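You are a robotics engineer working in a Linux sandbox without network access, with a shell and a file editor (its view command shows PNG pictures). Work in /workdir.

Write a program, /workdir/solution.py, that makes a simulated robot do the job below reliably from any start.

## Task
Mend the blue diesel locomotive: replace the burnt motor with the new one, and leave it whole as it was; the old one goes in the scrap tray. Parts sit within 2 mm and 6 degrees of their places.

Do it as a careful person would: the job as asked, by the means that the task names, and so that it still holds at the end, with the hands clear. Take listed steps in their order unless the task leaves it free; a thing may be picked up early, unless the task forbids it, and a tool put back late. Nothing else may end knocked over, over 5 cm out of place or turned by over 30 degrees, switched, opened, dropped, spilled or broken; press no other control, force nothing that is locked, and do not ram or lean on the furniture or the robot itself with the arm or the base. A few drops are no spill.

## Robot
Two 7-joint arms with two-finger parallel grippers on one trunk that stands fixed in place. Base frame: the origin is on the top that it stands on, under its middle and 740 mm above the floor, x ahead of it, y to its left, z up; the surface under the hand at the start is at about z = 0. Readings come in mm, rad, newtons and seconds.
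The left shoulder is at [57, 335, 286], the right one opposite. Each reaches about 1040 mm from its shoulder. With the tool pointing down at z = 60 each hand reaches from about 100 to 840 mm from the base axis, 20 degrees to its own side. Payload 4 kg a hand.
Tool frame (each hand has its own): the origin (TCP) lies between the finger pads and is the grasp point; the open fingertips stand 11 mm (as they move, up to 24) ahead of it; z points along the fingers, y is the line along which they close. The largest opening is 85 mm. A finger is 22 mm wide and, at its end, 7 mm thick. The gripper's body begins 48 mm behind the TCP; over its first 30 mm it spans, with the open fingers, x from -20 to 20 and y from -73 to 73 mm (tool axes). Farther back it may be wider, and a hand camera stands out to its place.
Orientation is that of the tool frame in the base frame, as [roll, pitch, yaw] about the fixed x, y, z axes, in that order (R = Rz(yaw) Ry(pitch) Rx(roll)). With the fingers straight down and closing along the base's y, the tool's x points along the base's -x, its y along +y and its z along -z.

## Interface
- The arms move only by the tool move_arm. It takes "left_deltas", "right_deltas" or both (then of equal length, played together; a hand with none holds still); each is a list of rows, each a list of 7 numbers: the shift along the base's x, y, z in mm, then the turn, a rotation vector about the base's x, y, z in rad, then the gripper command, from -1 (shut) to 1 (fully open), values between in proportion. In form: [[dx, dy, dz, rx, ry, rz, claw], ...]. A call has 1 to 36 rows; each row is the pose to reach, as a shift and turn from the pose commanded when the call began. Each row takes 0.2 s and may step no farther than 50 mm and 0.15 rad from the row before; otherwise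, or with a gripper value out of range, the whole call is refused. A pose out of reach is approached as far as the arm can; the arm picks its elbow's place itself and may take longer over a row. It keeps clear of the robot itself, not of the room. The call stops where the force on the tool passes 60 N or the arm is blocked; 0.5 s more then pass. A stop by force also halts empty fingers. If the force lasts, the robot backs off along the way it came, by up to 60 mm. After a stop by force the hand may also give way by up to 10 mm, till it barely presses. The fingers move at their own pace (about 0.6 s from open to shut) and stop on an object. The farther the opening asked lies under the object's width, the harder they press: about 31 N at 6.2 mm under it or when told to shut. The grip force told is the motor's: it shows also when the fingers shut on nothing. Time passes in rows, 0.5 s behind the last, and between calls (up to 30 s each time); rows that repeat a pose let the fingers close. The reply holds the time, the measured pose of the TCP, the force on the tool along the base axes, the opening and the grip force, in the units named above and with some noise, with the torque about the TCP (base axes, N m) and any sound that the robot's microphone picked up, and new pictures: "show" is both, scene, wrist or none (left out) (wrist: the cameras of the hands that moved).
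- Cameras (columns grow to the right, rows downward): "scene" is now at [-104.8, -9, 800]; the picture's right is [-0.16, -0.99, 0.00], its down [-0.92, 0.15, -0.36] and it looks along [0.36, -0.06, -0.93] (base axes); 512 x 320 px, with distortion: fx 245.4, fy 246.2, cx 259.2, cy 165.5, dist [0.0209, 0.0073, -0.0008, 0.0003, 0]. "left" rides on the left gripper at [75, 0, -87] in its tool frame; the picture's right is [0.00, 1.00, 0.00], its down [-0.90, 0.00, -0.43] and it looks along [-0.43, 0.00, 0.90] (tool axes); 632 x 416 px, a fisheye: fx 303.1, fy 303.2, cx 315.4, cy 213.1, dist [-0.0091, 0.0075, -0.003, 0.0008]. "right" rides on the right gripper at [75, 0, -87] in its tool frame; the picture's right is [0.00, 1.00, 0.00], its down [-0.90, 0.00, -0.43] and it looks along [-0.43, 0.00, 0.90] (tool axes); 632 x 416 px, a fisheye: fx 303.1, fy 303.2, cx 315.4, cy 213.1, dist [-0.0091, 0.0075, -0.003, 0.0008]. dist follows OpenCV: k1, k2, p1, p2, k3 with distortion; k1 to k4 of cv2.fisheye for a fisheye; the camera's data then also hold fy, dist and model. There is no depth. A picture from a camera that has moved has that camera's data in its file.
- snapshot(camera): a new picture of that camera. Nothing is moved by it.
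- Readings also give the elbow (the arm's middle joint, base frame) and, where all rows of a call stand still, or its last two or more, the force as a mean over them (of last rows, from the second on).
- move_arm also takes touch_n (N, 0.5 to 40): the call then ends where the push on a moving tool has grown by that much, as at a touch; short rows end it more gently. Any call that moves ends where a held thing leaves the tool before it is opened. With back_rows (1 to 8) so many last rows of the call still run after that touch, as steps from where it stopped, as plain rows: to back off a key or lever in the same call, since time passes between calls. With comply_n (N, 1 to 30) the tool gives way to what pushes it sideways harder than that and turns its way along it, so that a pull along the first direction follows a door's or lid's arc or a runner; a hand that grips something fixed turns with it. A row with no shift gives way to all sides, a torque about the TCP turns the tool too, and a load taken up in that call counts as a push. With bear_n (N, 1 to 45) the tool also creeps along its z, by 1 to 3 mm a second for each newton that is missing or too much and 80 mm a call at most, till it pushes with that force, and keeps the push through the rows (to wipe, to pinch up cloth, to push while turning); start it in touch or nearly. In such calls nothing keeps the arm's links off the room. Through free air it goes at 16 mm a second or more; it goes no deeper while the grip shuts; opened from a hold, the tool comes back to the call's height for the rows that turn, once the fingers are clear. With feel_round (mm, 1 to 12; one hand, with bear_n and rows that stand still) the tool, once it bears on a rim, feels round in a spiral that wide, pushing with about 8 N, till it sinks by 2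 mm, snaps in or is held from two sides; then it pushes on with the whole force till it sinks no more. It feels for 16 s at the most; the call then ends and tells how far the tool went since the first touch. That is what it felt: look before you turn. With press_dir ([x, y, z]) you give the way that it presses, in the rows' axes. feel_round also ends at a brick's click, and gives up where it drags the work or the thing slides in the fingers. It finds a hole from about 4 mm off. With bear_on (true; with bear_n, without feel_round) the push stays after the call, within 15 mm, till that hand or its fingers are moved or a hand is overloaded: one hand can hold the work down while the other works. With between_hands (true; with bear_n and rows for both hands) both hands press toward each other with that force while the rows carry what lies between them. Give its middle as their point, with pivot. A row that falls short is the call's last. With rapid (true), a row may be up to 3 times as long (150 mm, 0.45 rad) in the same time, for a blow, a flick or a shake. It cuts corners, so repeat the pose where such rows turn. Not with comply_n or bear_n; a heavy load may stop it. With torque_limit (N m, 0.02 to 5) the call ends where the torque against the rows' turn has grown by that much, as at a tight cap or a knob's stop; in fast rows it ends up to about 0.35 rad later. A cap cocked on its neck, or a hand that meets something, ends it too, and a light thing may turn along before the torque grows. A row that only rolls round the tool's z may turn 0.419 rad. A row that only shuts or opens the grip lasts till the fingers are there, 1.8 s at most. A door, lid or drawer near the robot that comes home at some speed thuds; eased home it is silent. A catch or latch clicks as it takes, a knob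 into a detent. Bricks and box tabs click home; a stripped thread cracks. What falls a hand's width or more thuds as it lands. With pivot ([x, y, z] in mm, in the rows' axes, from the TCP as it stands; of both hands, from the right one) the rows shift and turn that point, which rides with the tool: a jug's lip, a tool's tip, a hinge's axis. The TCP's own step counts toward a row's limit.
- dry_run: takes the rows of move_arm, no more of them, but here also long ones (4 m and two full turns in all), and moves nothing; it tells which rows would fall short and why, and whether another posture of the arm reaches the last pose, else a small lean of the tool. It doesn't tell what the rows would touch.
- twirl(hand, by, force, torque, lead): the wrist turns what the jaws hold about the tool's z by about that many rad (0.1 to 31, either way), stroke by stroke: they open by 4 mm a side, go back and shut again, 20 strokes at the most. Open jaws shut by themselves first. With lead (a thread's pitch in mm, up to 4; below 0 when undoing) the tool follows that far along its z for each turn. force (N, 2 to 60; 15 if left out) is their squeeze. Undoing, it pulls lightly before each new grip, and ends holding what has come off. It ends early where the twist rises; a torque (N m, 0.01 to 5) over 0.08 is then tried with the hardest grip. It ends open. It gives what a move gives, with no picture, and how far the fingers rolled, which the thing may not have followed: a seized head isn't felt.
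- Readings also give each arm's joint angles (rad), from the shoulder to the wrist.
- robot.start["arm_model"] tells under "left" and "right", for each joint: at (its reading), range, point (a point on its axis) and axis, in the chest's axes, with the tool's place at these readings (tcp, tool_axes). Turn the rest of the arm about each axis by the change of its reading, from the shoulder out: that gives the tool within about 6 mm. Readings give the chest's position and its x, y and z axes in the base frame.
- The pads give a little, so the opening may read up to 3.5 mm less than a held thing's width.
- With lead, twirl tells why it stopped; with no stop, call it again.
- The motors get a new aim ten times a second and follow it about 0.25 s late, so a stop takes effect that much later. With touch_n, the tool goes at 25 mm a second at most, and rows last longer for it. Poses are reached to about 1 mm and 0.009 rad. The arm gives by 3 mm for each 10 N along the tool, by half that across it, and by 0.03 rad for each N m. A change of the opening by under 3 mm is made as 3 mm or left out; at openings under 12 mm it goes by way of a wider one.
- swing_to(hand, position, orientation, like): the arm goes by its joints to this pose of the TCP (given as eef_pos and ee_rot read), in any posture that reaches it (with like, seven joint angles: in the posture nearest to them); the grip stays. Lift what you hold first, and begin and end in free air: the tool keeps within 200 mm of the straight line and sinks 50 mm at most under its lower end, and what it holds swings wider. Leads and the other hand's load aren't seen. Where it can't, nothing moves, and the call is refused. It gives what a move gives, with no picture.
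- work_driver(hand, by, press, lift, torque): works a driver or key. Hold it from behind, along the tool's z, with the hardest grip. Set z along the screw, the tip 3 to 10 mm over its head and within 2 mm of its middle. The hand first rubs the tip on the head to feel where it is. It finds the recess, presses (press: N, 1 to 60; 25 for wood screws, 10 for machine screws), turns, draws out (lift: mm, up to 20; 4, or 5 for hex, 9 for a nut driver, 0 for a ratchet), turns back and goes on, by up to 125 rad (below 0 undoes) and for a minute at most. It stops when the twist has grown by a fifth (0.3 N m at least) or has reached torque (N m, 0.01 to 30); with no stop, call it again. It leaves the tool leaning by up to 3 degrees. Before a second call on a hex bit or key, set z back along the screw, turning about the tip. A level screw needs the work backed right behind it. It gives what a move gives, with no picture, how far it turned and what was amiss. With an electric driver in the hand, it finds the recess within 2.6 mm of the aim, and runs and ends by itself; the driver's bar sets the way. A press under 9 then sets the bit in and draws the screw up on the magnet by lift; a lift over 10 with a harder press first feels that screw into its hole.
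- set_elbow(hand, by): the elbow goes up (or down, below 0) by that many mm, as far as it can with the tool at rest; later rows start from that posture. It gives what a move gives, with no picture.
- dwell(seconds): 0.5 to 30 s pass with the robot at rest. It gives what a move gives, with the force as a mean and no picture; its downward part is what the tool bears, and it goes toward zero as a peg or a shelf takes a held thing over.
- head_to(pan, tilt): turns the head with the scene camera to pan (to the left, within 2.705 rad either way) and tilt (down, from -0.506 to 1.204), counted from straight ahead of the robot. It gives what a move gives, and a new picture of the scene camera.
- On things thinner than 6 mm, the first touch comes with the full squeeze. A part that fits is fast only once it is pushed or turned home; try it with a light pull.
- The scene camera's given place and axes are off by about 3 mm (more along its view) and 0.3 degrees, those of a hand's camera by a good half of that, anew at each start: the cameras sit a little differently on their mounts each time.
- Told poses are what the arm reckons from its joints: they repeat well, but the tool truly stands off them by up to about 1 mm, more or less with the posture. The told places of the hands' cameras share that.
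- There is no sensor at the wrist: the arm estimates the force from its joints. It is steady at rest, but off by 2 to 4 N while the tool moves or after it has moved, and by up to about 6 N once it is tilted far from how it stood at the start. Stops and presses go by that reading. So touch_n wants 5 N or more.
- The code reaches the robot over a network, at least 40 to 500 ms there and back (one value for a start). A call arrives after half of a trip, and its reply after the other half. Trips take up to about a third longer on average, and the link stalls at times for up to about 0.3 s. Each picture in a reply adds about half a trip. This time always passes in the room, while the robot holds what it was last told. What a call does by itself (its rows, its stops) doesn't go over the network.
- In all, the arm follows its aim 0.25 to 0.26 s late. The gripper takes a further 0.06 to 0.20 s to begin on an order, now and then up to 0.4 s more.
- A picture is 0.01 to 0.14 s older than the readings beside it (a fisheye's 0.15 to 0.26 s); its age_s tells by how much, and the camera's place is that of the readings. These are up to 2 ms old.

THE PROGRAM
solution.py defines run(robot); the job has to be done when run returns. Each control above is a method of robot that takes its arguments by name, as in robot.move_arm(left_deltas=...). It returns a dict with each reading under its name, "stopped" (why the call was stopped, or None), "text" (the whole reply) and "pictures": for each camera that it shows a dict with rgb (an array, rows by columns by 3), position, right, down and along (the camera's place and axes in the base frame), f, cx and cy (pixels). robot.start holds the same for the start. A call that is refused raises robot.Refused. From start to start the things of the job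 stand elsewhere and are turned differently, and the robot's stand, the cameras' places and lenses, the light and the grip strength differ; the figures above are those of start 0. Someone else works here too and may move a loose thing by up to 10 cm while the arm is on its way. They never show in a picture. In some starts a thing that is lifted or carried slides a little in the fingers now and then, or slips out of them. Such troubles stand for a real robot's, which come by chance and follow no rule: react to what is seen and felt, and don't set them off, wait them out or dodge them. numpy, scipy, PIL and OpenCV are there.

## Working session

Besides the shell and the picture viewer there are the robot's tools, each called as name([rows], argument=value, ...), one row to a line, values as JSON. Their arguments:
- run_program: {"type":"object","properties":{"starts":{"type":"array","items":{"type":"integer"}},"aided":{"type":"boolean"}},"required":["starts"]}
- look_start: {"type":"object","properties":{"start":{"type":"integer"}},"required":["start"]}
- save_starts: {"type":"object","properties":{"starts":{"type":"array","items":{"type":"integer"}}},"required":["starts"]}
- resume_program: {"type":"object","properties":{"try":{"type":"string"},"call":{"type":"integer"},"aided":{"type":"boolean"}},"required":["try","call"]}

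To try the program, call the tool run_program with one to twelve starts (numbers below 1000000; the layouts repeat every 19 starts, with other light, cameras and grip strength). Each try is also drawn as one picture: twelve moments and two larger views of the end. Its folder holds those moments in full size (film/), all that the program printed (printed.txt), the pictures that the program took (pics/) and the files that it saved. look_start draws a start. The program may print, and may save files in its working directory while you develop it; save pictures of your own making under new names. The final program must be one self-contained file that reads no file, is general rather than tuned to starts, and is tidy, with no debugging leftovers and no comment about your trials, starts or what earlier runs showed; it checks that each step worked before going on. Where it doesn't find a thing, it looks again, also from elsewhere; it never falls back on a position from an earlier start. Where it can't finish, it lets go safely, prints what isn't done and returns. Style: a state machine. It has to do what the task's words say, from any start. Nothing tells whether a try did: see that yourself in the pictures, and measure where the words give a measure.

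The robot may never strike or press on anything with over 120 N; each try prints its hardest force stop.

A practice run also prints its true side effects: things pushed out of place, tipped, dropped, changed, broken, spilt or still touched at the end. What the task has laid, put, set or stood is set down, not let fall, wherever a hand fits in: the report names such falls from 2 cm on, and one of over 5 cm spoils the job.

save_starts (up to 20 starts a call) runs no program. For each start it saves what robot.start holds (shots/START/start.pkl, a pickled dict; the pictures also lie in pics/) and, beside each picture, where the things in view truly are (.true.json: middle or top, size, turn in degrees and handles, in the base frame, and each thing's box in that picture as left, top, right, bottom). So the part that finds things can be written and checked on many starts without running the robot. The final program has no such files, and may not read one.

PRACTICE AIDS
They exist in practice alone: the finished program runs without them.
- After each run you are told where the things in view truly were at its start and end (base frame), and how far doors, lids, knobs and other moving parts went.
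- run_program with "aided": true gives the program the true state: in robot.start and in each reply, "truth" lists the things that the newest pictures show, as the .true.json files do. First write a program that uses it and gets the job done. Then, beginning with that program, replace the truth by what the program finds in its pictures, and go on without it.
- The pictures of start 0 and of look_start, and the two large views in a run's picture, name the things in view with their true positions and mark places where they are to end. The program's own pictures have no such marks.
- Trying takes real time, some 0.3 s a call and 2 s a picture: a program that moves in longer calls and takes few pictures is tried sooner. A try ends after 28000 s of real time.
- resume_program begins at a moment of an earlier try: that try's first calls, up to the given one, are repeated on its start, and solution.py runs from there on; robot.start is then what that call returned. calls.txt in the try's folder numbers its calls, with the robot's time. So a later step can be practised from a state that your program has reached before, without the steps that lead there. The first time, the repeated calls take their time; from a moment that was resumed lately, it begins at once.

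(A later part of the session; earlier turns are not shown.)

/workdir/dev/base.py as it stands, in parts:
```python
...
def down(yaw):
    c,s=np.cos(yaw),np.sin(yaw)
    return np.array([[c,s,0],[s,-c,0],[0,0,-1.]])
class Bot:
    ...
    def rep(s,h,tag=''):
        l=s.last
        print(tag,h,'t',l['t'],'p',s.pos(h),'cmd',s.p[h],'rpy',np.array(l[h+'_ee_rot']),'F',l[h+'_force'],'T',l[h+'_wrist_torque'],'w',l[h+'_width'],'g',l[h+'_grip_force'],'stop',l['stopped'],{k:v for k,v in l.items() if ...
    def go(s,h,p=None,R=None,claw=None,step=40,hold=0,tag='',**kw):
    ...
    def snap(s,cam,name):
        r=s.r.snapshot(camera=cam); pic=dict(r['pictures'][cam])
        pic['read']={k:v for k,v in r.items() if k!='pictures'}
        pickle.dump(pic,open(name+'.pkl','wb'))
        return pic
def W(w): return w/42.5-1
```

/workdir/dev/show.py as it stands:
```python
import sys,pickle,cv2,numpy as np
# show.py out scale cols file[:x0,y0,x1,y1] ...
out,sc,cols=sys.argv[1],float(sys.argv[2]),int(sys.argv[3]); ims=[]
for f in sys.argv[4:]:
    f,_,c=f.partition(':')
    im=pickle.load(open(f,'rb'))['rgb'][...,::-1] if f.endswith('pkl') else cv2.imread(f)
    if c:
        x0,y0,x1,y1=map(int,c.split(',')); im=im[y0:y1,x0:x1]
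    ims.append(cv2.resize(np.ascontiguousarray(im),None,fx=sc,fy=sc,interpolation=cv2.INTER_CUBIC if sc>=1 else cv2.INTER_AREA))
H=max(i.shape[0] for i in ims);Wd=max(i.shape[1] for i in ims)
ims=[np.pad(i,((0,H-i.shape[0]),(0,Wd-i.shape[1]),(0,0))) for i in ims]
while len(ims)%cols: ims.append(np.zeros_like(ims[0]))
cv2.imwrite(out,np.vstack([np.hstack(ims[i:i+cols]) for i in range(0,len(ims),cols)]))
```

```bash
cd /workdir/runs/003_start7; head -22 printed.txt | cut -c1-220; python3 -c "
import pickle
for t in pickle.load(open('a7.pkl','rb'))['read']['truth']: print(t)"; python3 ../../dev/show.py /tmp/a.png 1.4 2 a2.pkl a3.pkl a6.pkl a7.pkl a9.pkl a10.pkl
```

```text
 right t 3.0 p [ 350.2 -330.   329.8] cmd [ 350. -330.  330.] rpy [-3.14  0.    1.57] F [2.5, -0.8, -0.1] T [0.21, 0.19, -0.04] w 85.2 g 0.1 stop None {}
 left t 5.2 p [299.7 100.1 329.8] cmd [300. 100. 330.] rpy [-3.14  0.   -2.09] F [0.2, -0.9, -0.1] T [0.04, -0.05, 0.12] w 85.2 g 0.0 stop None {}
 left t 7.1 p [320.8  -9.3 119.3] cmd [321.  -9. 120.] rpy [-3.14  0.   -1.64] F [2.3, -0.2, -0.1] T [-0.3, 0.4, 0.22] w 60.4 g 0.0 stop None {}
 left t 8.7 p [321.5  -9.4  60.1] cmd [321.  -9.  60.] rpy [-3.14 -0.   -1.64] F [0.4, -2.2, -0.8] T [0.22, -0.14, 0.03] w 60.4 g 0.0 stop None {}
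 left t 10.8 p [321.   -9.5  60.4] cmd [321.  -9.  60.] rpy [ 3.14 -0.   -1.64] F [-1.0, -0.2, 0.2] T [0.0, 0.01, 0.01] w 35.2 g 44.8 stop None {}
 left t 12.3 p [321.   -9.5  60.4] cmd [321.  -9.  62.] rpy [ 3.14 -0.   -1.64] F [1.1, -1.2, -6.2] T [-0.05, -0.01, 0.0] w 35.2 g 44.4 stop None {}
["left joints allow a turn about the tool's z of: [3.316, -4.887]"]
 left t 13.5 p [320.9  -9.   63.6] cmd [321.  -9.  64.] rpy [-3.14 -0.   -1.64] F [-0.1, -0.9, -2.2] T [-0.01, -0.14, 0.1] w 35.2 g 44.6 stop None {'heard': 'pop'}
["left joints allow a turn about the tool's z of: [3.316, -4.887]", 'heard: pop']
 left t 14.8 p [321.   -9.3  65.4] cmd [321.  -9.  66.] rpy [-3.14 -0.   -1.64] F [0.7, -0.2, -2.0] T [-0.17, -0.02, 0.03] w 35.2 g 44.9 stop None {}
["left joints allow a turn about the tool's z of: [3.316, -4.887]"]
 left t 16.0 p [320.9  -9.2  67.1] cmd [321.  -9.  68.] rpy [-3.14 -0.   -1.64] F [0.1, -1.4, -3.0] T [-0.08, -0.16, -0.01] w 35.2 g 44.4 stop None {}
["left joints allow a turn about the tool's z of: [3.316, -4.887]"]
 left t 17.2 p [320.9  -9.3  69.2] cmd [321.  -9.  70.] rpy [-3.14 -0.   -1.64] F [-0.4, -1.0, -2.1] T [-0.09, -0.22, 0.02] w 35.2 g 44.5 stop None {}
["left joints allow a turn about the tool's z of: [3.316, -4.887]"]
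 left t 18.5 p [320.9  -8.9  71.9] cmd [321.  -9.  72.] rpy [-3.14 -0.   -1.64] F [0.8, -0.1, -0.6] T [-0.22, -0.03, -0.1] w 35.2 g 45.1 stop None {}
["left joints allow a turn about the tool's z of: [3.316, -4.887]"]
 left t 19.7 p [320.7  -9.3  73.6] cmd [321.  -9.  74.] rpy [-3.14 -0.   -1.64] F [0.9, 0.6, -1.8] T [-0.24, -0.08, 0.08] w 35.2 g 45.0 stop None {}
["left joints allow a turn about the tool's z of: [3.316, -4.887]"]
 left t 21.0 p [320.7  -8.8  75.4] cmd [321.  -9.  76.] rpy [-3.14 -0.   -1.64] F [0.1, -1.1, -1.6] T [0.08, -0.14, 0.04] w 35.2 g 44.7 stop None {}
["left joints allow a turn about the tool's z of: [3.316, -4.887]"]
 left t 23.0 p [321.4  -9.2 125.5] cmd [321.  -9. 126.] rpy [-3.14 -0.   -1.64] F [0.3, -0.1, -3.0] T [-0.07, -0.15, 0.1] w 35.2 g 44.7 stop None {}
{'name': 'service stand', 'centre': [321.0, -9.0, 12.0], 'size': [270.0, 70.0, 25.0], 'yaw': -94.0, 'tilt': 0, 'foot_top_z': [0.0, 25.0]}
{'name': 'new motor', 'centre': [270.0, -250.0, 12.0], 'size': [71.0, 20.0, 16.0], 'yaw': -90.0, 'tilt': 0, 'foot_top_z': [4.0, 20.0]}
{'name': 'diesel chassis', 'centre': [321.0, -9.0, 33.0], 'size': [216.0, 35.0, 39.0], 'yaw': -94.0, 'tilt': 0, 'foot_top_z': [13.0, 52.0]}
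{'name': 'circuit board', 'centre': [321.0, -9.0, 52.0], 'size': [102.0, 24.0, 10.0], 'yaw': -94.0, 'tilt': 0, 'foot_top_z': [47.0, 57.0]}
{'name': 'locomotive body', 'centre': [192.0, 0.0, 18.0], 'size': [214.0, 35.0, 36.0], 'yaw': -94.0, 'tilt': 0, 'foot_top_z': [0.0, 36.0]}
{'name': 'diesel scrap', 'top': [310.0, 233.0, 4.0], 'size': [124.0, 94.0], 'yaw': -94.0}
{'name': 'locomotive leaflet', 'centre': [520.0, 14.0, 133.0], 'size': [420.0, 193.0, 265.0], 'yaw': -100.0, 'tilt': 0, 'foot_top_z': [0.0, 265.0]}
{'name': 'scrap tray', 'centre': [310.0, 233.0, 8.0], 'size': [130.0, 100.0, 16.0], 'yaw': -94.0, 'tilt': 0, 'foot_top_z': [0.0, 16.0]}
{'name': 'spares tray', 'centre': [270.0, -250.0, 8.0], 'size': [130.0, 100.0, 16.0], 'yaw': -90.0, 'tilt': 0, 'foot_top_z': [0.0, 16.0]}
```

View /tmp/a.png

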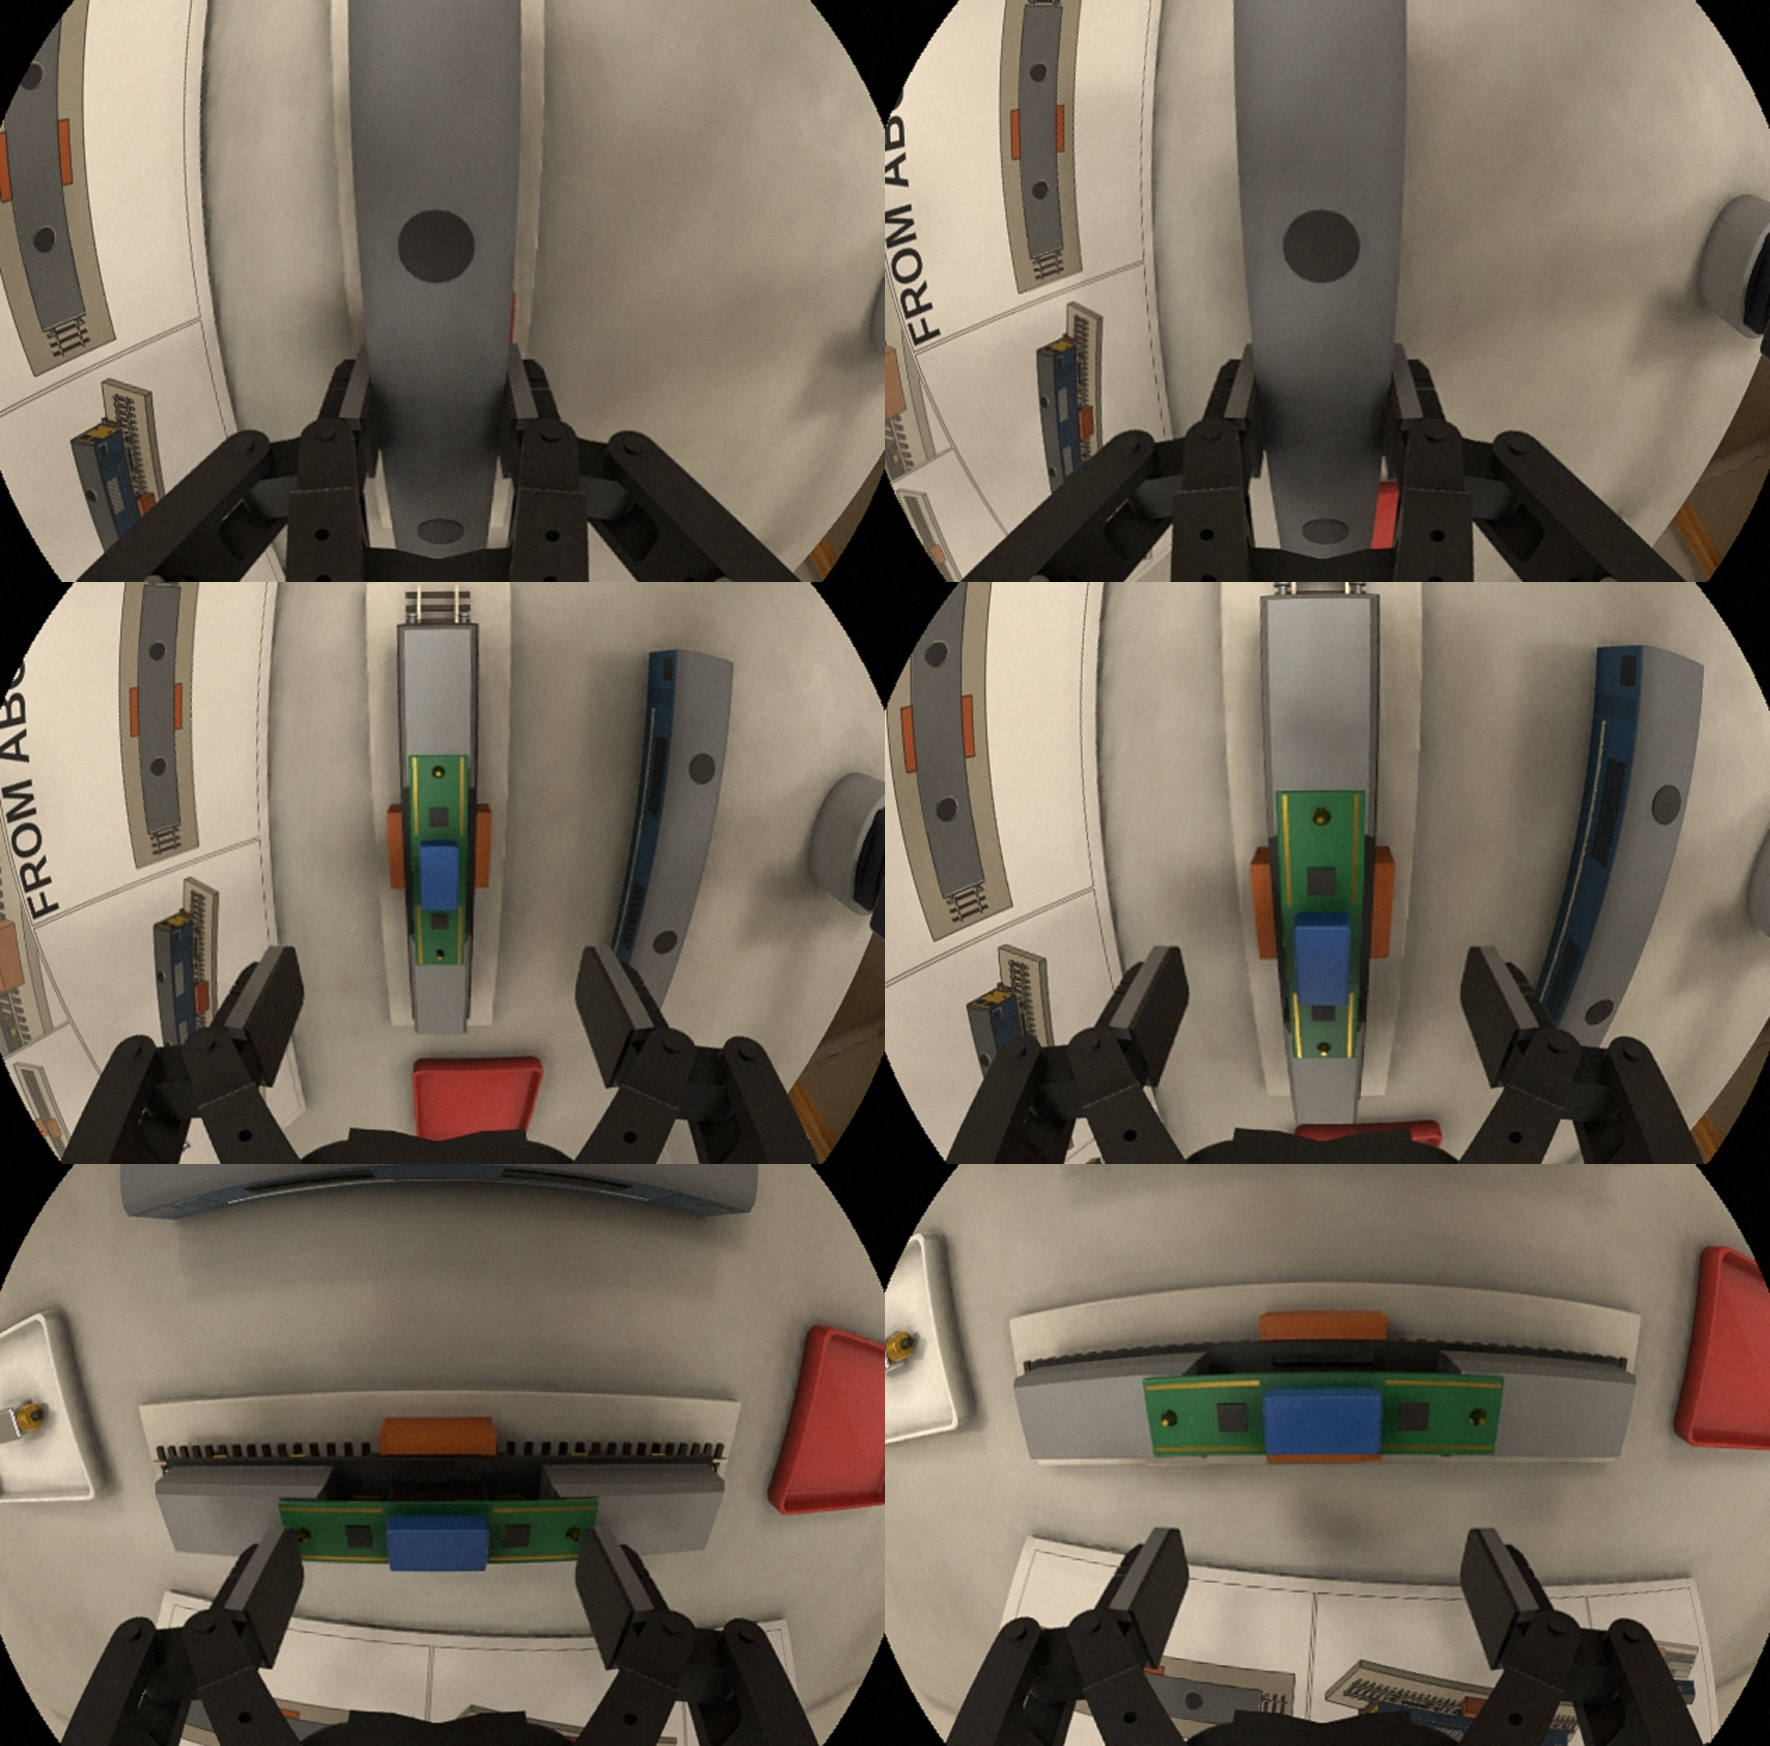

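```bash
cd /workdir; sed -i "s/'F',l\[h+'_force'\],'T',l\[h+'_wrist_torque'\],/'F',l.get(h+'_mean force',l[h+'_force']),/; s/'stop',l\['stopped'\],/'stop',str(l['stopped'])[:90],/; s/'rpy',np.array(l\[h+'_ee_rot'\]),/'rerr',np.degrees(Rot.from_matrix(s.rot(h)@s.R[h].T).as_rotvec()),/" dev/base.py; cat > solution.py <<'E'
import sys,os
sys.path.insert(0,'/workdir/dev')
from base import *
def run(robot):
    b=Bot(robot)
    c=np.array([321,-9,0.]); yaw=np.radians(-94)
    u=np.array([np.cos(yaw),np.sin(yaw),0]); v=np.array([-u[1],u[0],0]); c[2]=0; Z=np.array([0,0,1.])
    b.go('left',c+Z*110,down(yaw),claw=W(40))
    b.go('left',c+Z*75,hold=2,step=20); b.snap('left','a1')
    b.go('left',claw=-1,hold=3); b.snap('left','a2')
    for i in range(4):
        b.go('left',b.p['left']+Z*2,hold=2)
    b.go('left',b.p['left']+Z*50,hold=2,step=10); b.snap('left','a3')
    q=c-v*70+u*100
    b.go('left',q+Z*130)
    b.go('left',q+Z*40,step=20)
    b.go('left',q+Z*15,step=4,touch_n=6); b.snap('left','a4')
    b.go('left',claw=W(40),hold=2)
    b.go('left',q+Z*100,hold=1);b.snap('left','a5')
    b.go('left',c+Z*100,hold=2,claw=1);b.snap('left','a6')
    b.go('left',c+Z*70-u*45,hold=2);b.snap('left','a7')
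    b.go('left',c+Z*110)
    b.go('left',c+Z*110,down(yaw-np.pi/2))
    b.go('left',c+Z*70+v*10,hold=2);b.snap('left','a8')
    b.go('left',c+Z*110,down(yaw),claw=W(36))
    b.go('left',c+Z*58,hold=2,step=10); b.snap('left','b1')
    b.go('left',claw=-1,hold=3); b.snap('left','b2')
    for i in range(4):
        b.go('left',b.p['left']+Z*2,hold=2)
    b.go('left',b.p['left']+Z*50,hold=2,step=10); b.snap('left','b3')
    q=np.array([310,233,0.])
    b.go('left',q+Z*110)
    b.go('left',q+Z*45,step=20)
    b.go('left',q+Z*15,step=4,touch_n=6)
    b.go('left',claw=W(40),hold=2)
    b.go('left',q+Z*100,hold=1);b.snap('left','b5')
    b.go('left',c+Z*100,hold=2,claw=1);b.snap('left','b6')
    b.go('left',c+Z*65-u*45,hold=2);b.snap('left','b7')
    b.go('left',c+Z*110)
    b.go('left',c+Z*110,down(yaw-np.pi/2))
    b.go('left',c+Z*70+v*10,hold=2);b.snap('left','b8')
    b.go('left',c+Z*70+v*60,hold=2);b.snap('left','b9')
E
grep -n . runs/003_start7/calls.txt | sed -n 24,36p
```

```text
24:24 30.9 s snapshot
25:25 32.8 s move_arm
26:26 33.0 s snapshot
27:27 34.5 s move_arm
28:28 34.6 s snapshot
29:29 36.1 s move_arm
30:30 36.3 s snapshot
31:31 37.4 s move_arm
32:32 40.4 s move_arm
33:33 41.7 s move_arm
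34:34 41.8 s snapshot
35:35 43.1 s move_arm
36:36 43.2 s snapshot
```

resume_program(try="003_start7", call=31, aided=true)

```text
start 7: the program ran to its end; ended at 102 s after 53 calls; force stops 0; side effects: none; picture: runs/004_start7/film.png
truly, at the start (base frame, mm): service stand middle [321.0, -9.0, 12.0], turned -94.0 degrees; new motor middle [270.0, -250.0, 12.0], turned -90.0 degrees; diesel chassis middle [321.0, -9.0, 33.0], turned -94.0 degrees; locomotive body middle [321.0, -9.0, 47.0], turned -94.0 degrees; diesel scrap top [310.0, 233.0, 4.0], turned -94.0 degrees; locomotive leaflet middle [520.0, 14.0, 133.0], turned -100.0 degrees; spares tray middle [270.0, -250.0, 8.0], turned -90.0 degrees; scrap tray middle [310.0, 233.0, 8.0], turned -94.0 degrees
truly, at the end (base frame, mm): service stand middle [321.0, -9.0, 12.0], turned -94.0 degrees; new motor middle [270.0, -250.0, 12.0], turned -90.0 degrees; diesel chassis middle [321.0, -9.0, 33.0], turned -94.0 degrees; circuit board middle [244.0, -104.0, 5.0], turned -94.0 degrees; locomotive body middle [192.0, 0.0, 18.0], turned -94.0 degrees; burnt motor middle [310.0, 234.0, 12.0], turned -94.0 degrees; diesel scrap top [310.0, 233.0, 4.0], turned -94.0 degrees; locomotive leaflet middle [520.0, 14.0, 133.0], turned -100.0 degrees; scrap tray middle [310.0, 233.0, 8.0], turned -94.0 degrees; spares tray middle [270.0, -250.0, 8.0], turned -90.0 degrees
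cmd [321.  -9. 110.] rerr [-0.23 -0.01  0.32] F [1.3, -1.3, -0.1] w 35.6 g 0.1 stop None {}
 left t 72.7 p [321.   -9.   58.3] cmd [321.  -9.  58.] rerr [-0.23 -0.02  0.09] F [-0.7, 0.3, 0.23] w 35.6 g 0.0 stop None {}
 left t 74.7 p [321.1  -9.   58.4] cmd [321.  -9.  58.] rerr [-0.23 -0.02  0.09] F [-0.97, 0.01, 0.2] w 20.0 g 43.6 stop None {}
 left t 76.2 p [321.1  -8.6  59.4] cmd [321.  -9.  60.] rerr [-0.23 -0.02  0.09] F [-0.54, -0.09, 0.26] w 20.0 g 45.1 stop None {}
 left t 77.4 p [320.9  -8.6  61.6] cmd [321.  -9.  62.] rerr [-0.23 -0.02  0.09] F [0.27, -1.37, -2.57] w 20.0 g 44.7 stop None {}
 left t 78.7 p [320.9  -8.7  63.3] cmd [321.  -9.  64.] rerr [-0.23 -0.02  0.09] F [-0.15, 0.01, -1.58] w 20.0 g 44.6 stop None {}
 left t 79.9 p [320.9  -8.5  65.9] cmd [321.  -9.  66.] rerr [-0.23 -0.02  0.09] F [-0.08, -1.07, -1.07] w 20.0 g 44.7 stop None {}
 left t 81.9 p [321.5  -9.  115.9] cmd [321.  -9. 116.] rerr [-0.23 -0.02  0.09] F [-0.38, 0.51, -2.55] w 20.0 g 44.5 stop None {}
 left t 84.1 p [309.7 233.3 109.8] cmd [310. 233. 110.] rerr [0.12 0.02 0.09] F [0.0, -1.6, -1.7] w 20.0 g 44.0 stop None {}
 left t 85.6 p [309.7 233.5  45.2] cmd [310. 233.  45.] rerr [0.23 0.01 0.09] F [0.0, 0.8, 0.8] w 20.0 g 44.6 stop None {}
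 left t 87.3 p [310.2 233.2  33.3] cmd [310.2 233.2  33.3] rerr [0. 0. 0.] F [0.8, 1.6, 0.8] w 20.0 g 44.1 stop stopped in row 5 (left hand): the force on the tool changed by as much as was asked; the c {}
 left t 89.2 p [310.2 233.2  33.3] cmd [310.2 233.2  33.3] rerr [0. 0. 0.] F [0.9, 1.65, -0.05] w 40.0 g 0.1 stop None {}
 left t 90.4 p [309.5 233.2  99.9] cmd [310. 233. 100.] rerr [ 0.   -0.   -0.06] F [-0.5, 0.7, -3.4] w 40.0 g 0.0 stop None {}
 left t 93.1 p [320.9  -9.   99.6] cmd [321.  -9. 100.] rerr [-0.11  0.01 -0.  ] F [0.25, -0.01, -1.23] w 85.2 g 0.0 stop None {}
 left t 94.7 p [323.5  36.6  64.7] cmd [324.14  35.89  65.  ] rerr [-0.11  0.01 -0.  ] F [0.54, 0.0, -0.89] w 85.2 g 0.0 stop None {}
 left t 96.1 p [320.5  -9.4 110.5] cmd [321.  -9. 110.] rerr [-0.11  0.01 -0.06] F [-0.2, -1.6, -1.2] w 85.2 g 0.1 stop None {}
 left t 99.1 p [320.8  -8.7 110.1] cmd [321.  -9. 110.] rerr [-0.32  0.02 -0.04] F [0.7, -0.9, -0.1] w 85.2 g 0.1 stop None {}
 left t 100.6 p [330.3  -9.7  69.3] cmd [330.98  -9.7   70.  ] rerr [-0.08  0.18  0.13] F [-0.23, -1.42, -0.4] w 85.2 g 0.0 stop None {}
 left t 102.2 p [381.  -13.2  70. ] cmd [380.85 -13.19  70.  ] rerr [-0.08  0.18  0.13] F [0.78, -0.68, -0.91] w 85.2 g 0.0 stop None {}
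```

```bash
cd /workdir; ls runs
```

```text
002_start7
003_start7
004_start7
```

```bash
cd /workdir/runs/004_start7; head -14 printed.txt | cut -c1-220; python3 -c "
import pickle
for f in ['a6','a3','b3']:
  for t in pickle.load(open(f+'.pkl','rb'))['read']['truth']:
    if 'motor' in t['name'] or 'board' in t['name']: print(f,t)"; python3 ../../dev/show.py /tmp/a.png 1.3 3 a3.pkl:130,0,500,416 a7.pkl:130,0,500,416 b3.pkl:130,0,500,416 a5.pkl:130,0,500,416 b7.pkl:130,0,500,416 b5.pkl:130,0,500,416;  python3 ../../dev/show.py /tmp/b.png 2.5 1 a8.pkl:70,110,570,310 b8.pkl:70,110,570,310 b9.pkl:70,30,570,230
```

```text
 left t 38.7 p [321.4  -8.5 110. ] cmd [321.  -9. 110.] rerr [-0.   -0.03 -0.14] F [-0.2, -0.9, 0.7] w 39.6 g 0.1 stop None {}
 left t 40.2 p [321.3  -8.7  74.8] cmd [321.  -9.  75.] rerr [-0.   -0.03 -0.14] F [0.01, -0.54, -1.1] w 39.6 g 0.0 stop None {}
 left t 42.2 p [321.   -8.8  75.1] cmd [321.  -9.  75.] rerr [-0.   -0.03 -0.14] F [-0.9, -0.47, -0.83] w 16.0 g 45.0 stop None {}
 left t 43.7 p [321.4  -8.8  77.1] cmd [321.  -9.  77.] rerr [-0.   -0.03 -0.14] F [1.06, 0.92, -1.06] w 16.0 g 44.4 stop None {'heard': 'pop'}
 left t 45.0 p [321.3  -9.   79.2] cmd [321.  -9.  79.] rerr [-0.01 -0.09 -0.14] F [1.55, 0.58, -0.95] w 16.0 g 44.4 stop None {}
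 left t 46.2 p [321.5  -8.8  81. ] cmd [321.  -9.  81.] rerr [-0.   -0.03 -0.14] F [0.52, -0.93, -1.61] w 16.0 g 45.1 stop None {}
 left t 47.4 p [321.4  -8.9  82.9] cmd [321.  -9.  83.] rerr [-0.   -0.03 -0.14] F [-1.01, 0.73, -1.24] w 16.0 g 44.6 stop None {}
 left t 49.4 p [321.   -8.7 132.8] cmd [321.  -9. 133.] rerr [-0.   -0.03 -0.14] F [-0.44, 0.29, -0.15] w 16.0 g 44.7 stop None {}
 left t 51.2 p [ 244.6 -104.6  130. ] cmd [ 244.19 -103.87  130.  ] rerr [-0.12 -0.03 -0.02] F [0.7, -0.3, -0.8] w 16.0 g 44.6 stop None {}
 left t 52.8 p [ 244.5 -103.3   39.8] cmd [ 244.19 -103.87   40.  ] rerr [-0.17  0.1  -0.02] F [-0.2, -0.1, -0.6] w 16.0 g 45.0 stop None {}
 left t 54.6 p [ 244.6 -104.1   28. ] cmd [ 244.6 -104.1   28. ] rerr [0. 0. 0.] F [-0.2, 1.4, 0.0] w 16.0 g 44.5 stop stopped in row 6 (left hand): the force on the tool changed by as much as was asked; the c {}
 left t 56.4 p [ 244.6 -104.2   27.9] cmd [ 244.6 -104.1   28. ] rerr [0. 0. 0.] F [-0.03, 1.18, -0.57] w 39.6 g 0.0 stop None {}
 left t 57.7 p [ 244.6 -103.6  100.3] cmd [ 244.19 -103.87  100.  ] rerr [-0.06  0.   -0.  ] F [0.6, 1.6, -2.1] w 39.6 g 0.0 stop None {}
 left t 59.8 p [321.1  -8.6 100. ] cmd [321.  -9. 100.] rerr [0. 0. 0.] F [-0.13, -0.34, -0.69] w 85.2 g 0.0 stop None {}
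a6 {'name': 'new motor', 'centre': [270.0, -250.0, 12.0], 'size': [71.0, 20.0, 16.0], 'yaw': -90.0, 'tilt': 0, 'foot_top_z': [4.0, 20.0]}
a6 {'name': 'circuit board', 'centre': [244.0, -104.0, 5.0], 'size': [102.0, 24.0, 10.0], 'yaw': -94.0, 'tilt': 0, 'foot_top_z': [0.0, 10.0]}
a6 {'name': 'burnt motor', 'centre': [321.0, -9.0, 37.0], 'size': [71.0, 20.0, 16.0], 'yaw': -94.0, 'tilt': 0, 'foot_top_z': [29.0, 45.0]}
a3 {'name': 'new motor', 'centre': [270.0, -250.0, 12.0], 'size': [71.0, 20.0, 16.0], 'yaw': -90.0, 'tilt': 0, 'foot_top_z': [4.0, 20.0]}
a3 {'name': 'circuit board', 'centre': [321.0, -9.0, 110.0], 'size': [102.0, 24.0, 10.0], 'yaw': -94.0, 'tilt': 0, 'foot_top_z': [105.0, 115.0]}
a3 {'name': 'burnt motor', 'centre': [321.0, -9.0, 37.0], 'size': [71.0, 20.0, 16.0], 'yaw': -94.0, 'tilt': 0, 'foot_top_z': [29.0, 45.0]}
b3 {'name': 'new motor', 'centre': [270.0, -250.0, 12.0], 'size': [71.0, 20.0, 16.0], 'yaw': -90.0, 'tilt': 0, 'foot_top_z': [4.0, 20.0]}
b3 {'name': 'circuit board', 'centre': [244.0, -104.0, 5.0], 'size': [102.0, 24.0, 10.0], 'yaw': -94.0, 'tilt': 0, 'foot_top_z': [0.0, 10.0]}
b3 {'name': 'burnt motor', 'centre': [321.0, -9.0, 94.0], 'size': [71.0, 20.0, 16.0], 'yaw': -94.0, 'tilt': 0, 'foot_top_z': [86.0, 103.0]}
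```

View /tmp/a.png

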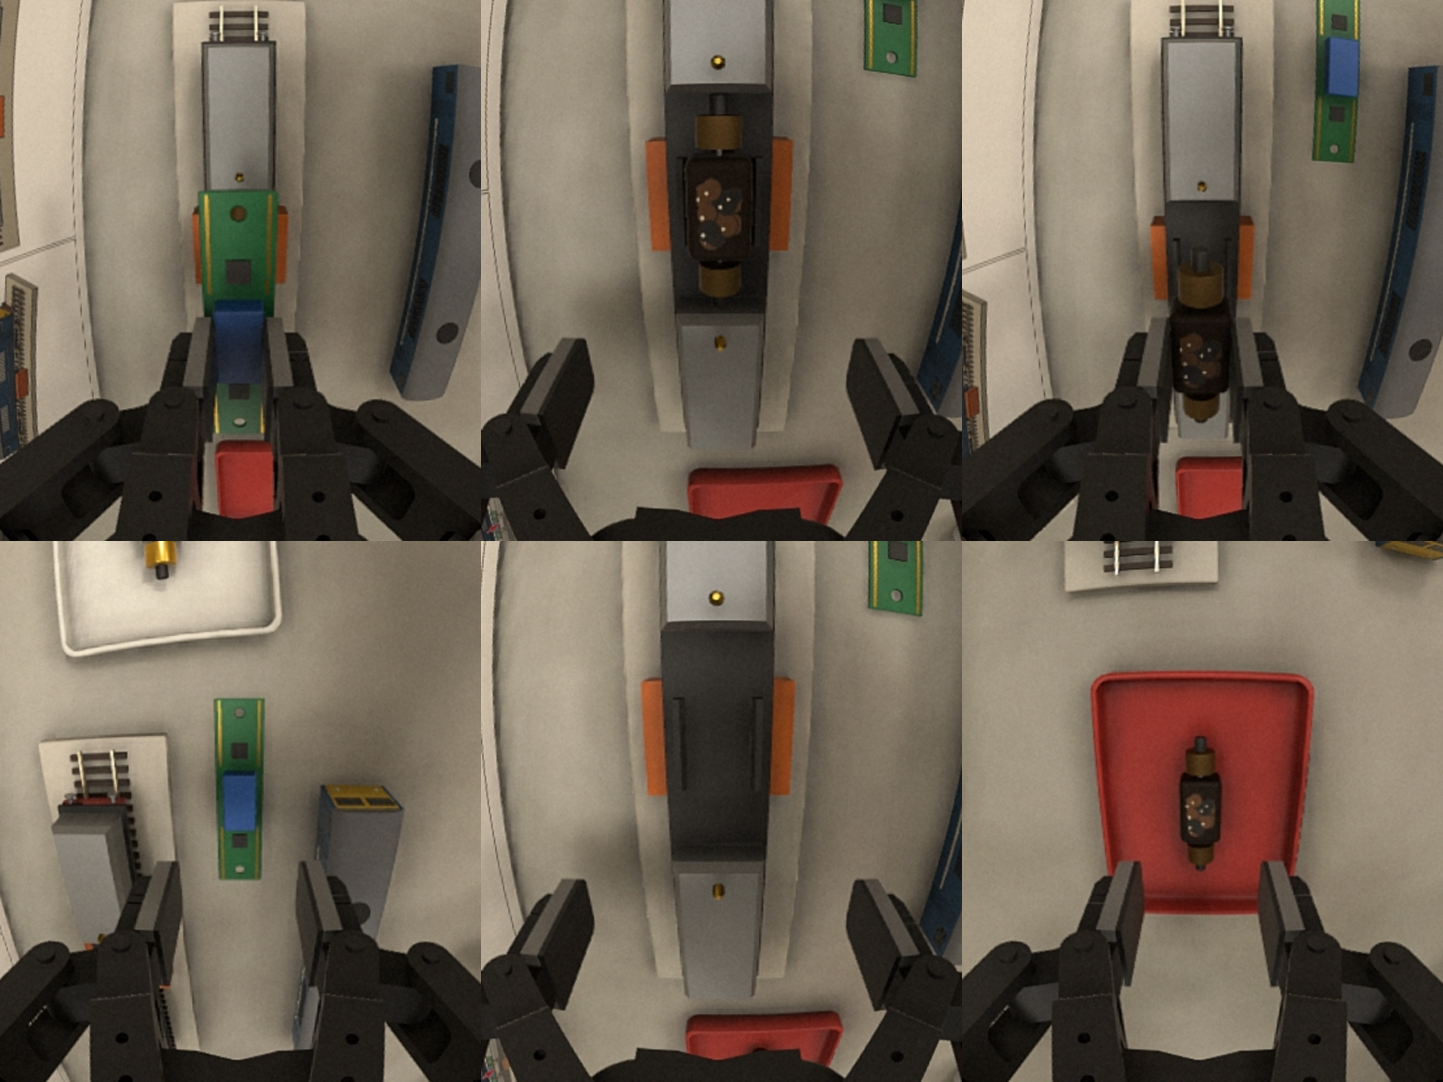

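View /tmp/b.png

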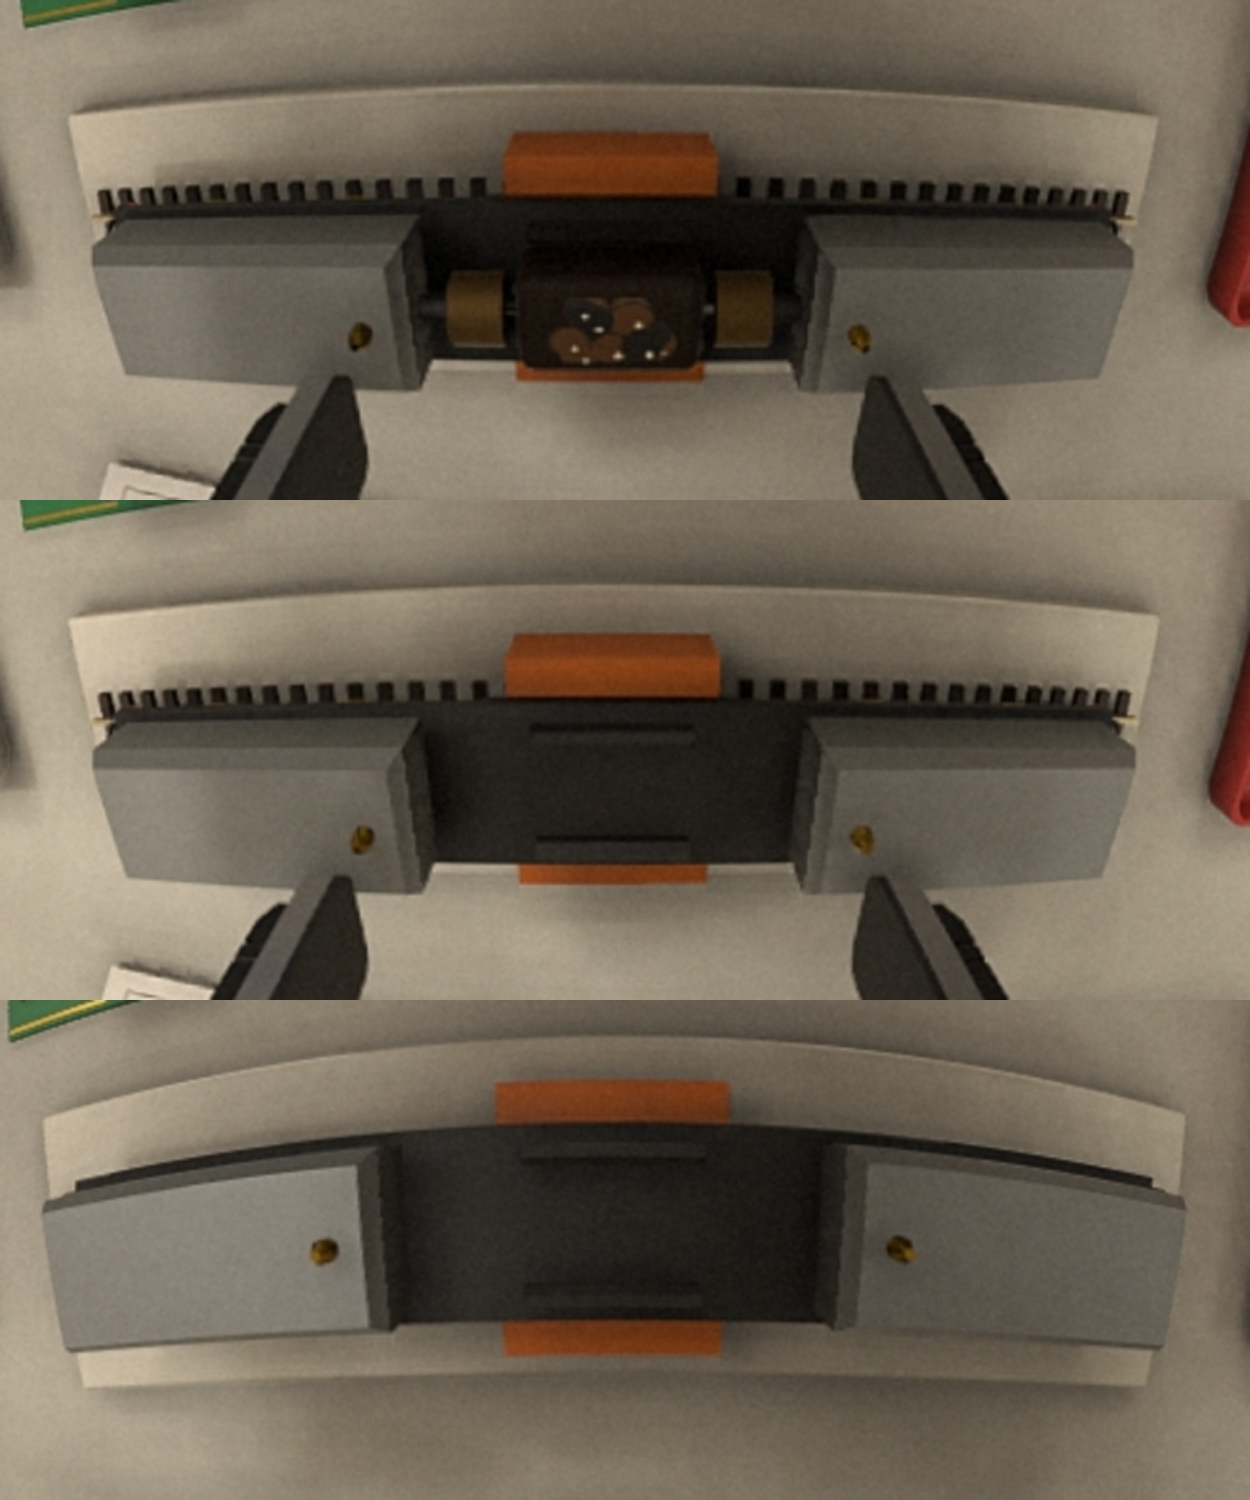

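```bash
cd /workdir; tail -2 runs/004_start7/calls.txt; cat > solution.py <<'E'
import sys,os
sys.path.insert(0,'/workdir/dev')
from base import *
def tr(b,n):
    for t in b.last.get('truth',[]):
        if n in t['name']: print('     ',t)
def run(robot):
    b=Bot(robot)
    c=np.array([321,-9,0.]); yaw=np.radians(-94)
    u=np.array([np.cos(yaw),np.sin(yaw),0]); v=np.array([-u[1],u[0],0]); c[2]=0; Z=np.array([0,0,1.])
    b.go('left',c+Z*130,down(yaw),claw=W(40))
    b.go('right',[350,-480,330],down(np.radians(90)))
    m=np.array([270,-250,0.])
    b.go('left',m+Z*100,down(-np.pi/2),hold=1); b.snap('left','n0')
    b.go('left',m+Z*34,hold=2,step=20); b.snap('left','n1')
    b.go('left',claw=-1,hold=3); b.snap('left','n2')
    b.go('left',m+Z*110,hold=2); b.snap('left','n3')
    b.go('left',c+Z*110,down(yaw))
    b.go('left',c+Z*82,hold=2); b.snap('left','n4'); tr(b,'new')
    b.go('left',c+Z*50,step=3,touch_n=6); b.snap('left','n5')
    b.go('left',claw=W(34),hold=2)
    b.go('left',c+Z*100,hold=1);b.snap('left','n6')
    q=np.array([244.4,-104,0])
    b.go('left',q+Z*100,claw=W(36))
    b.go('left',q+Z*28,hold=2,step=20)
    b.go('left',claw=-1,hold=3)
    b.go('left',q+Z*110)
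    b.go('left',c+Z*110)
    b.go('left',c+Z*84,hold=2); b.snap('left','p1')
    for i in range(7):
        b.go('left',b.p['left']-Z*2,hold=2,tag='board')
    b.snap('left','p2')
    b.go('left',claw=W(34),hold=2)
    b.go('left',c+Z*100,hold=1);b.snap('left','p3')
    q=np.array([191.9,-0.3,0])
    b.go('left',q+Z*100,claw=W(60))
    b.go('left',q+Z*31,hold=2,step=20)
    b.go('left',claw=-1,hold=3)
    b.go('left',q+Z*120)
    b.go('left',c+Z*120)
    b.go('left',c+Z*90,hold=2); b.snap('left','q1')
    b.go('left',c+Z*68,step=3,touch_n=6)
    for i in range(8):
        b.go('left',b.p['left']-Z*2,hold=2,tag='body')
    b.snap('left','q2')
    b.go('left',claw=W(60),hold=2)
    b.go('left',c+Z*150,hold=1);b.snap('left','q3')
E
```

```text
83 102.2 s move_arm
84 102.3 s snapshot
```

resume_program(try="004_start7", call=84, aided=true)

```text
start 7: the program ran to its end; ended at 172 s after 56 calls; force stops 0; side effects: none; picture: runs/005_start7/film.png
truly, at the start (base frame, mm): service stand middle [321.0, -9.0, 12.0], turned -94.0 degrees; new motor middle [270.0, -250.0, 12.0], turned -90.0 degrees; diesel chassis middle [321.0, -9.0, 33.0], turned -94.0 degrees; locomotive body middle [321.0, -9.0, 47.0], turned -94.0 degrees; diesel scrap top [310.0, 233.0, 4.0], turned -94.0 degrees; locomotive leaflet middle [520.0, 14.0, 133.0], turned -100.0 degrees; spares tray middle [270.0, -250.0, 8.0], turned -90.0 degrees; scrap tray middle [310.0, 233.0, 8.0], turned -94.0 degrees
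truly, at the end (base frame, mm): service stand middle [321.0, -9.0, 12.0], turned -94.0 degrees; diesel chassis middle [321.0, -9.0, 33.0], turned -94.0 degrees; locomotive body middle [321.0, -9.0, 48.0], turned -94.0 degrees; burnt motor middle [310.0, 234.0, 12.0], turned -94.0 degrees; diesel scrap top [310.0, 233.0, 4.0], turned -94.0 degrees; locomotive leaflet middle [520.0, 14.0, 133.0], turned -100.0 degrees; scrap tray middle [310.0, 233.0, 8.0], turned -94.0 degrees; spares tray middle [270.0, -250.0, 8.0], turned -90.0 degrees
[0.   0.05 0.23] F [-1.06, 1.71, 12.07] w 16.0 g 44.4 stop None {}
 left t 145.1 p [321.3  -8.6  75.8] cmd [321.  -9.  70.] rerr [-0.   -0.01  0.06] F [0.35, 0.06, -0.03] w 33.6 g 0.0 stop None {}
 left t 146.1 p [321.3  -8.9 100.4] cmd [321.  -9. 100.] rerr [-0.   -0.01  0.06] F [0.2, -0.9, -1.1] w 33.6 g 0.1 stop None {}
 left t 147.8 p [191.7   0.4  99.8] cmd [191.9  -0.3 100. ] rerr [-0.01 -0.18  0.06] F [0.0, -0.8, -0.1] w 59.6 g 0.0 stop None {}
 left t 149.7 p [192.1   0.2  30.7] cmd [191.9  -0.3  31. ] rerr [0. 0. 0.] F [-0.17, -0.4, 0.28] w 59.6 g 0.2 stop None {}
 left t 151.5 p [192.2   0.2  30.9] cmd [191.9  -0.3  31. ] rerr [0. 0. 0.] F [-0.42, -0.07, 0.95] w 34.8 g 45.0 stop None {}
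 left t 152.9 p [192.1  -0.1 120.2] cmd [191.9  -0.3 120. ] rerr [0. 0. 0.] F [-0.8, -0.8, -1.9] w 34.8 g 45.1 stop None {}
 left t 154.4 p [321.4  -8.5 119.7] cmd [321.  -9. 120.] rerr [ 0.01  0.11 -0.  ] F [-0.3, -2.8, -1.7] w 34.8 g 45.0 stop None {}
 left t 155.6 p [320.5  -8.8  89.8] cmd [321.  -9.  90.] rerr [0. 0. 0.] F [0.77, -0.64, -1.27] w 34.8 g 45.2 stop None {}
 left t 158.0 p [321.1  -8.8  67.3] cmd [321.  -9.  68.] rerr [0. 0. 0.] F [-0.2, -1.5, -0.1] w 34.8 g 44.8 stop None {}
body left t 159.3 p [321.1  -8.8  66.3] cmd [321.  -9.  66.] rerr [0. 0. 0.] F [1.74, 0.38, -0.54] w 34.8 g 44.6 stop None {}
body left t 160.5 p [321.1  -8.7  64. ] cmd [321.  -9.  64.] rerr [0. 0. 0.] F [0.07, 1.17, 0.24] w 34.8 g 44.9 stop None {}
body left t 161.7 p [321.   -8.9  61.8] cmd [321.  -9.  62.] rerr [0. 0. 0.] F [0.05, 0.46, -1.97] w 34.8 g 45.0 stop None {}
body left t 163.0 p [321.2  -9.1  60.8] cmd [321.  -9.  60.] rerr [0.01 0.11 0.11] F [-0.54, 0.02, 2.73] w 34.8 g 44.8 stop None {}
body left t 164.2 p [321.3  -9.2  60.8] cmd [321.  -9.  58.] rerr [0.01 0.11 0.11] F [-1.46, 1.15, 7.44] w 34.8 g 44.8 stop None {}
body left t 165.5 p [321.3  -9.2  60.7] cmd [321.  -9.  56.] rerr [0.01 0.11 0.11] F [-2.14, 2.15, 11.74] w 34.8 g 44.8 stop None {}
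body left t 166.7 p [321.4  -9.3  60.6] cmd [321.  -9.  54.] rerr [0.01 0.11 0.11] F [-2.82, 3.11, 15.95] w 34.8 g 44.8 stop None {}
body left t 168.0 p [321.4  -9.3  60.6] cmd [321.  -9.  52.] rerr [0.01 0.11 0.11] F [-3.25, 3.68, 18.56] w 34.8 g 44.7 stop None {}
 left t 170.0 p [321.3  -9.2  60.8] cmd [321.  -9.  52.] rerr [0.01 0.11 0.11] F [1.06, 1.47, -1.45] w 59.6 g 0.2 stop None {}
 left t 171.4 p [321.   -8.8 150.3] cmd [321.  -9. 150.] rerr [-0.11  0.01  0.11] F [-0.5, -1.4, -3.2] w 59.6 g 0.0 stop None {}
```

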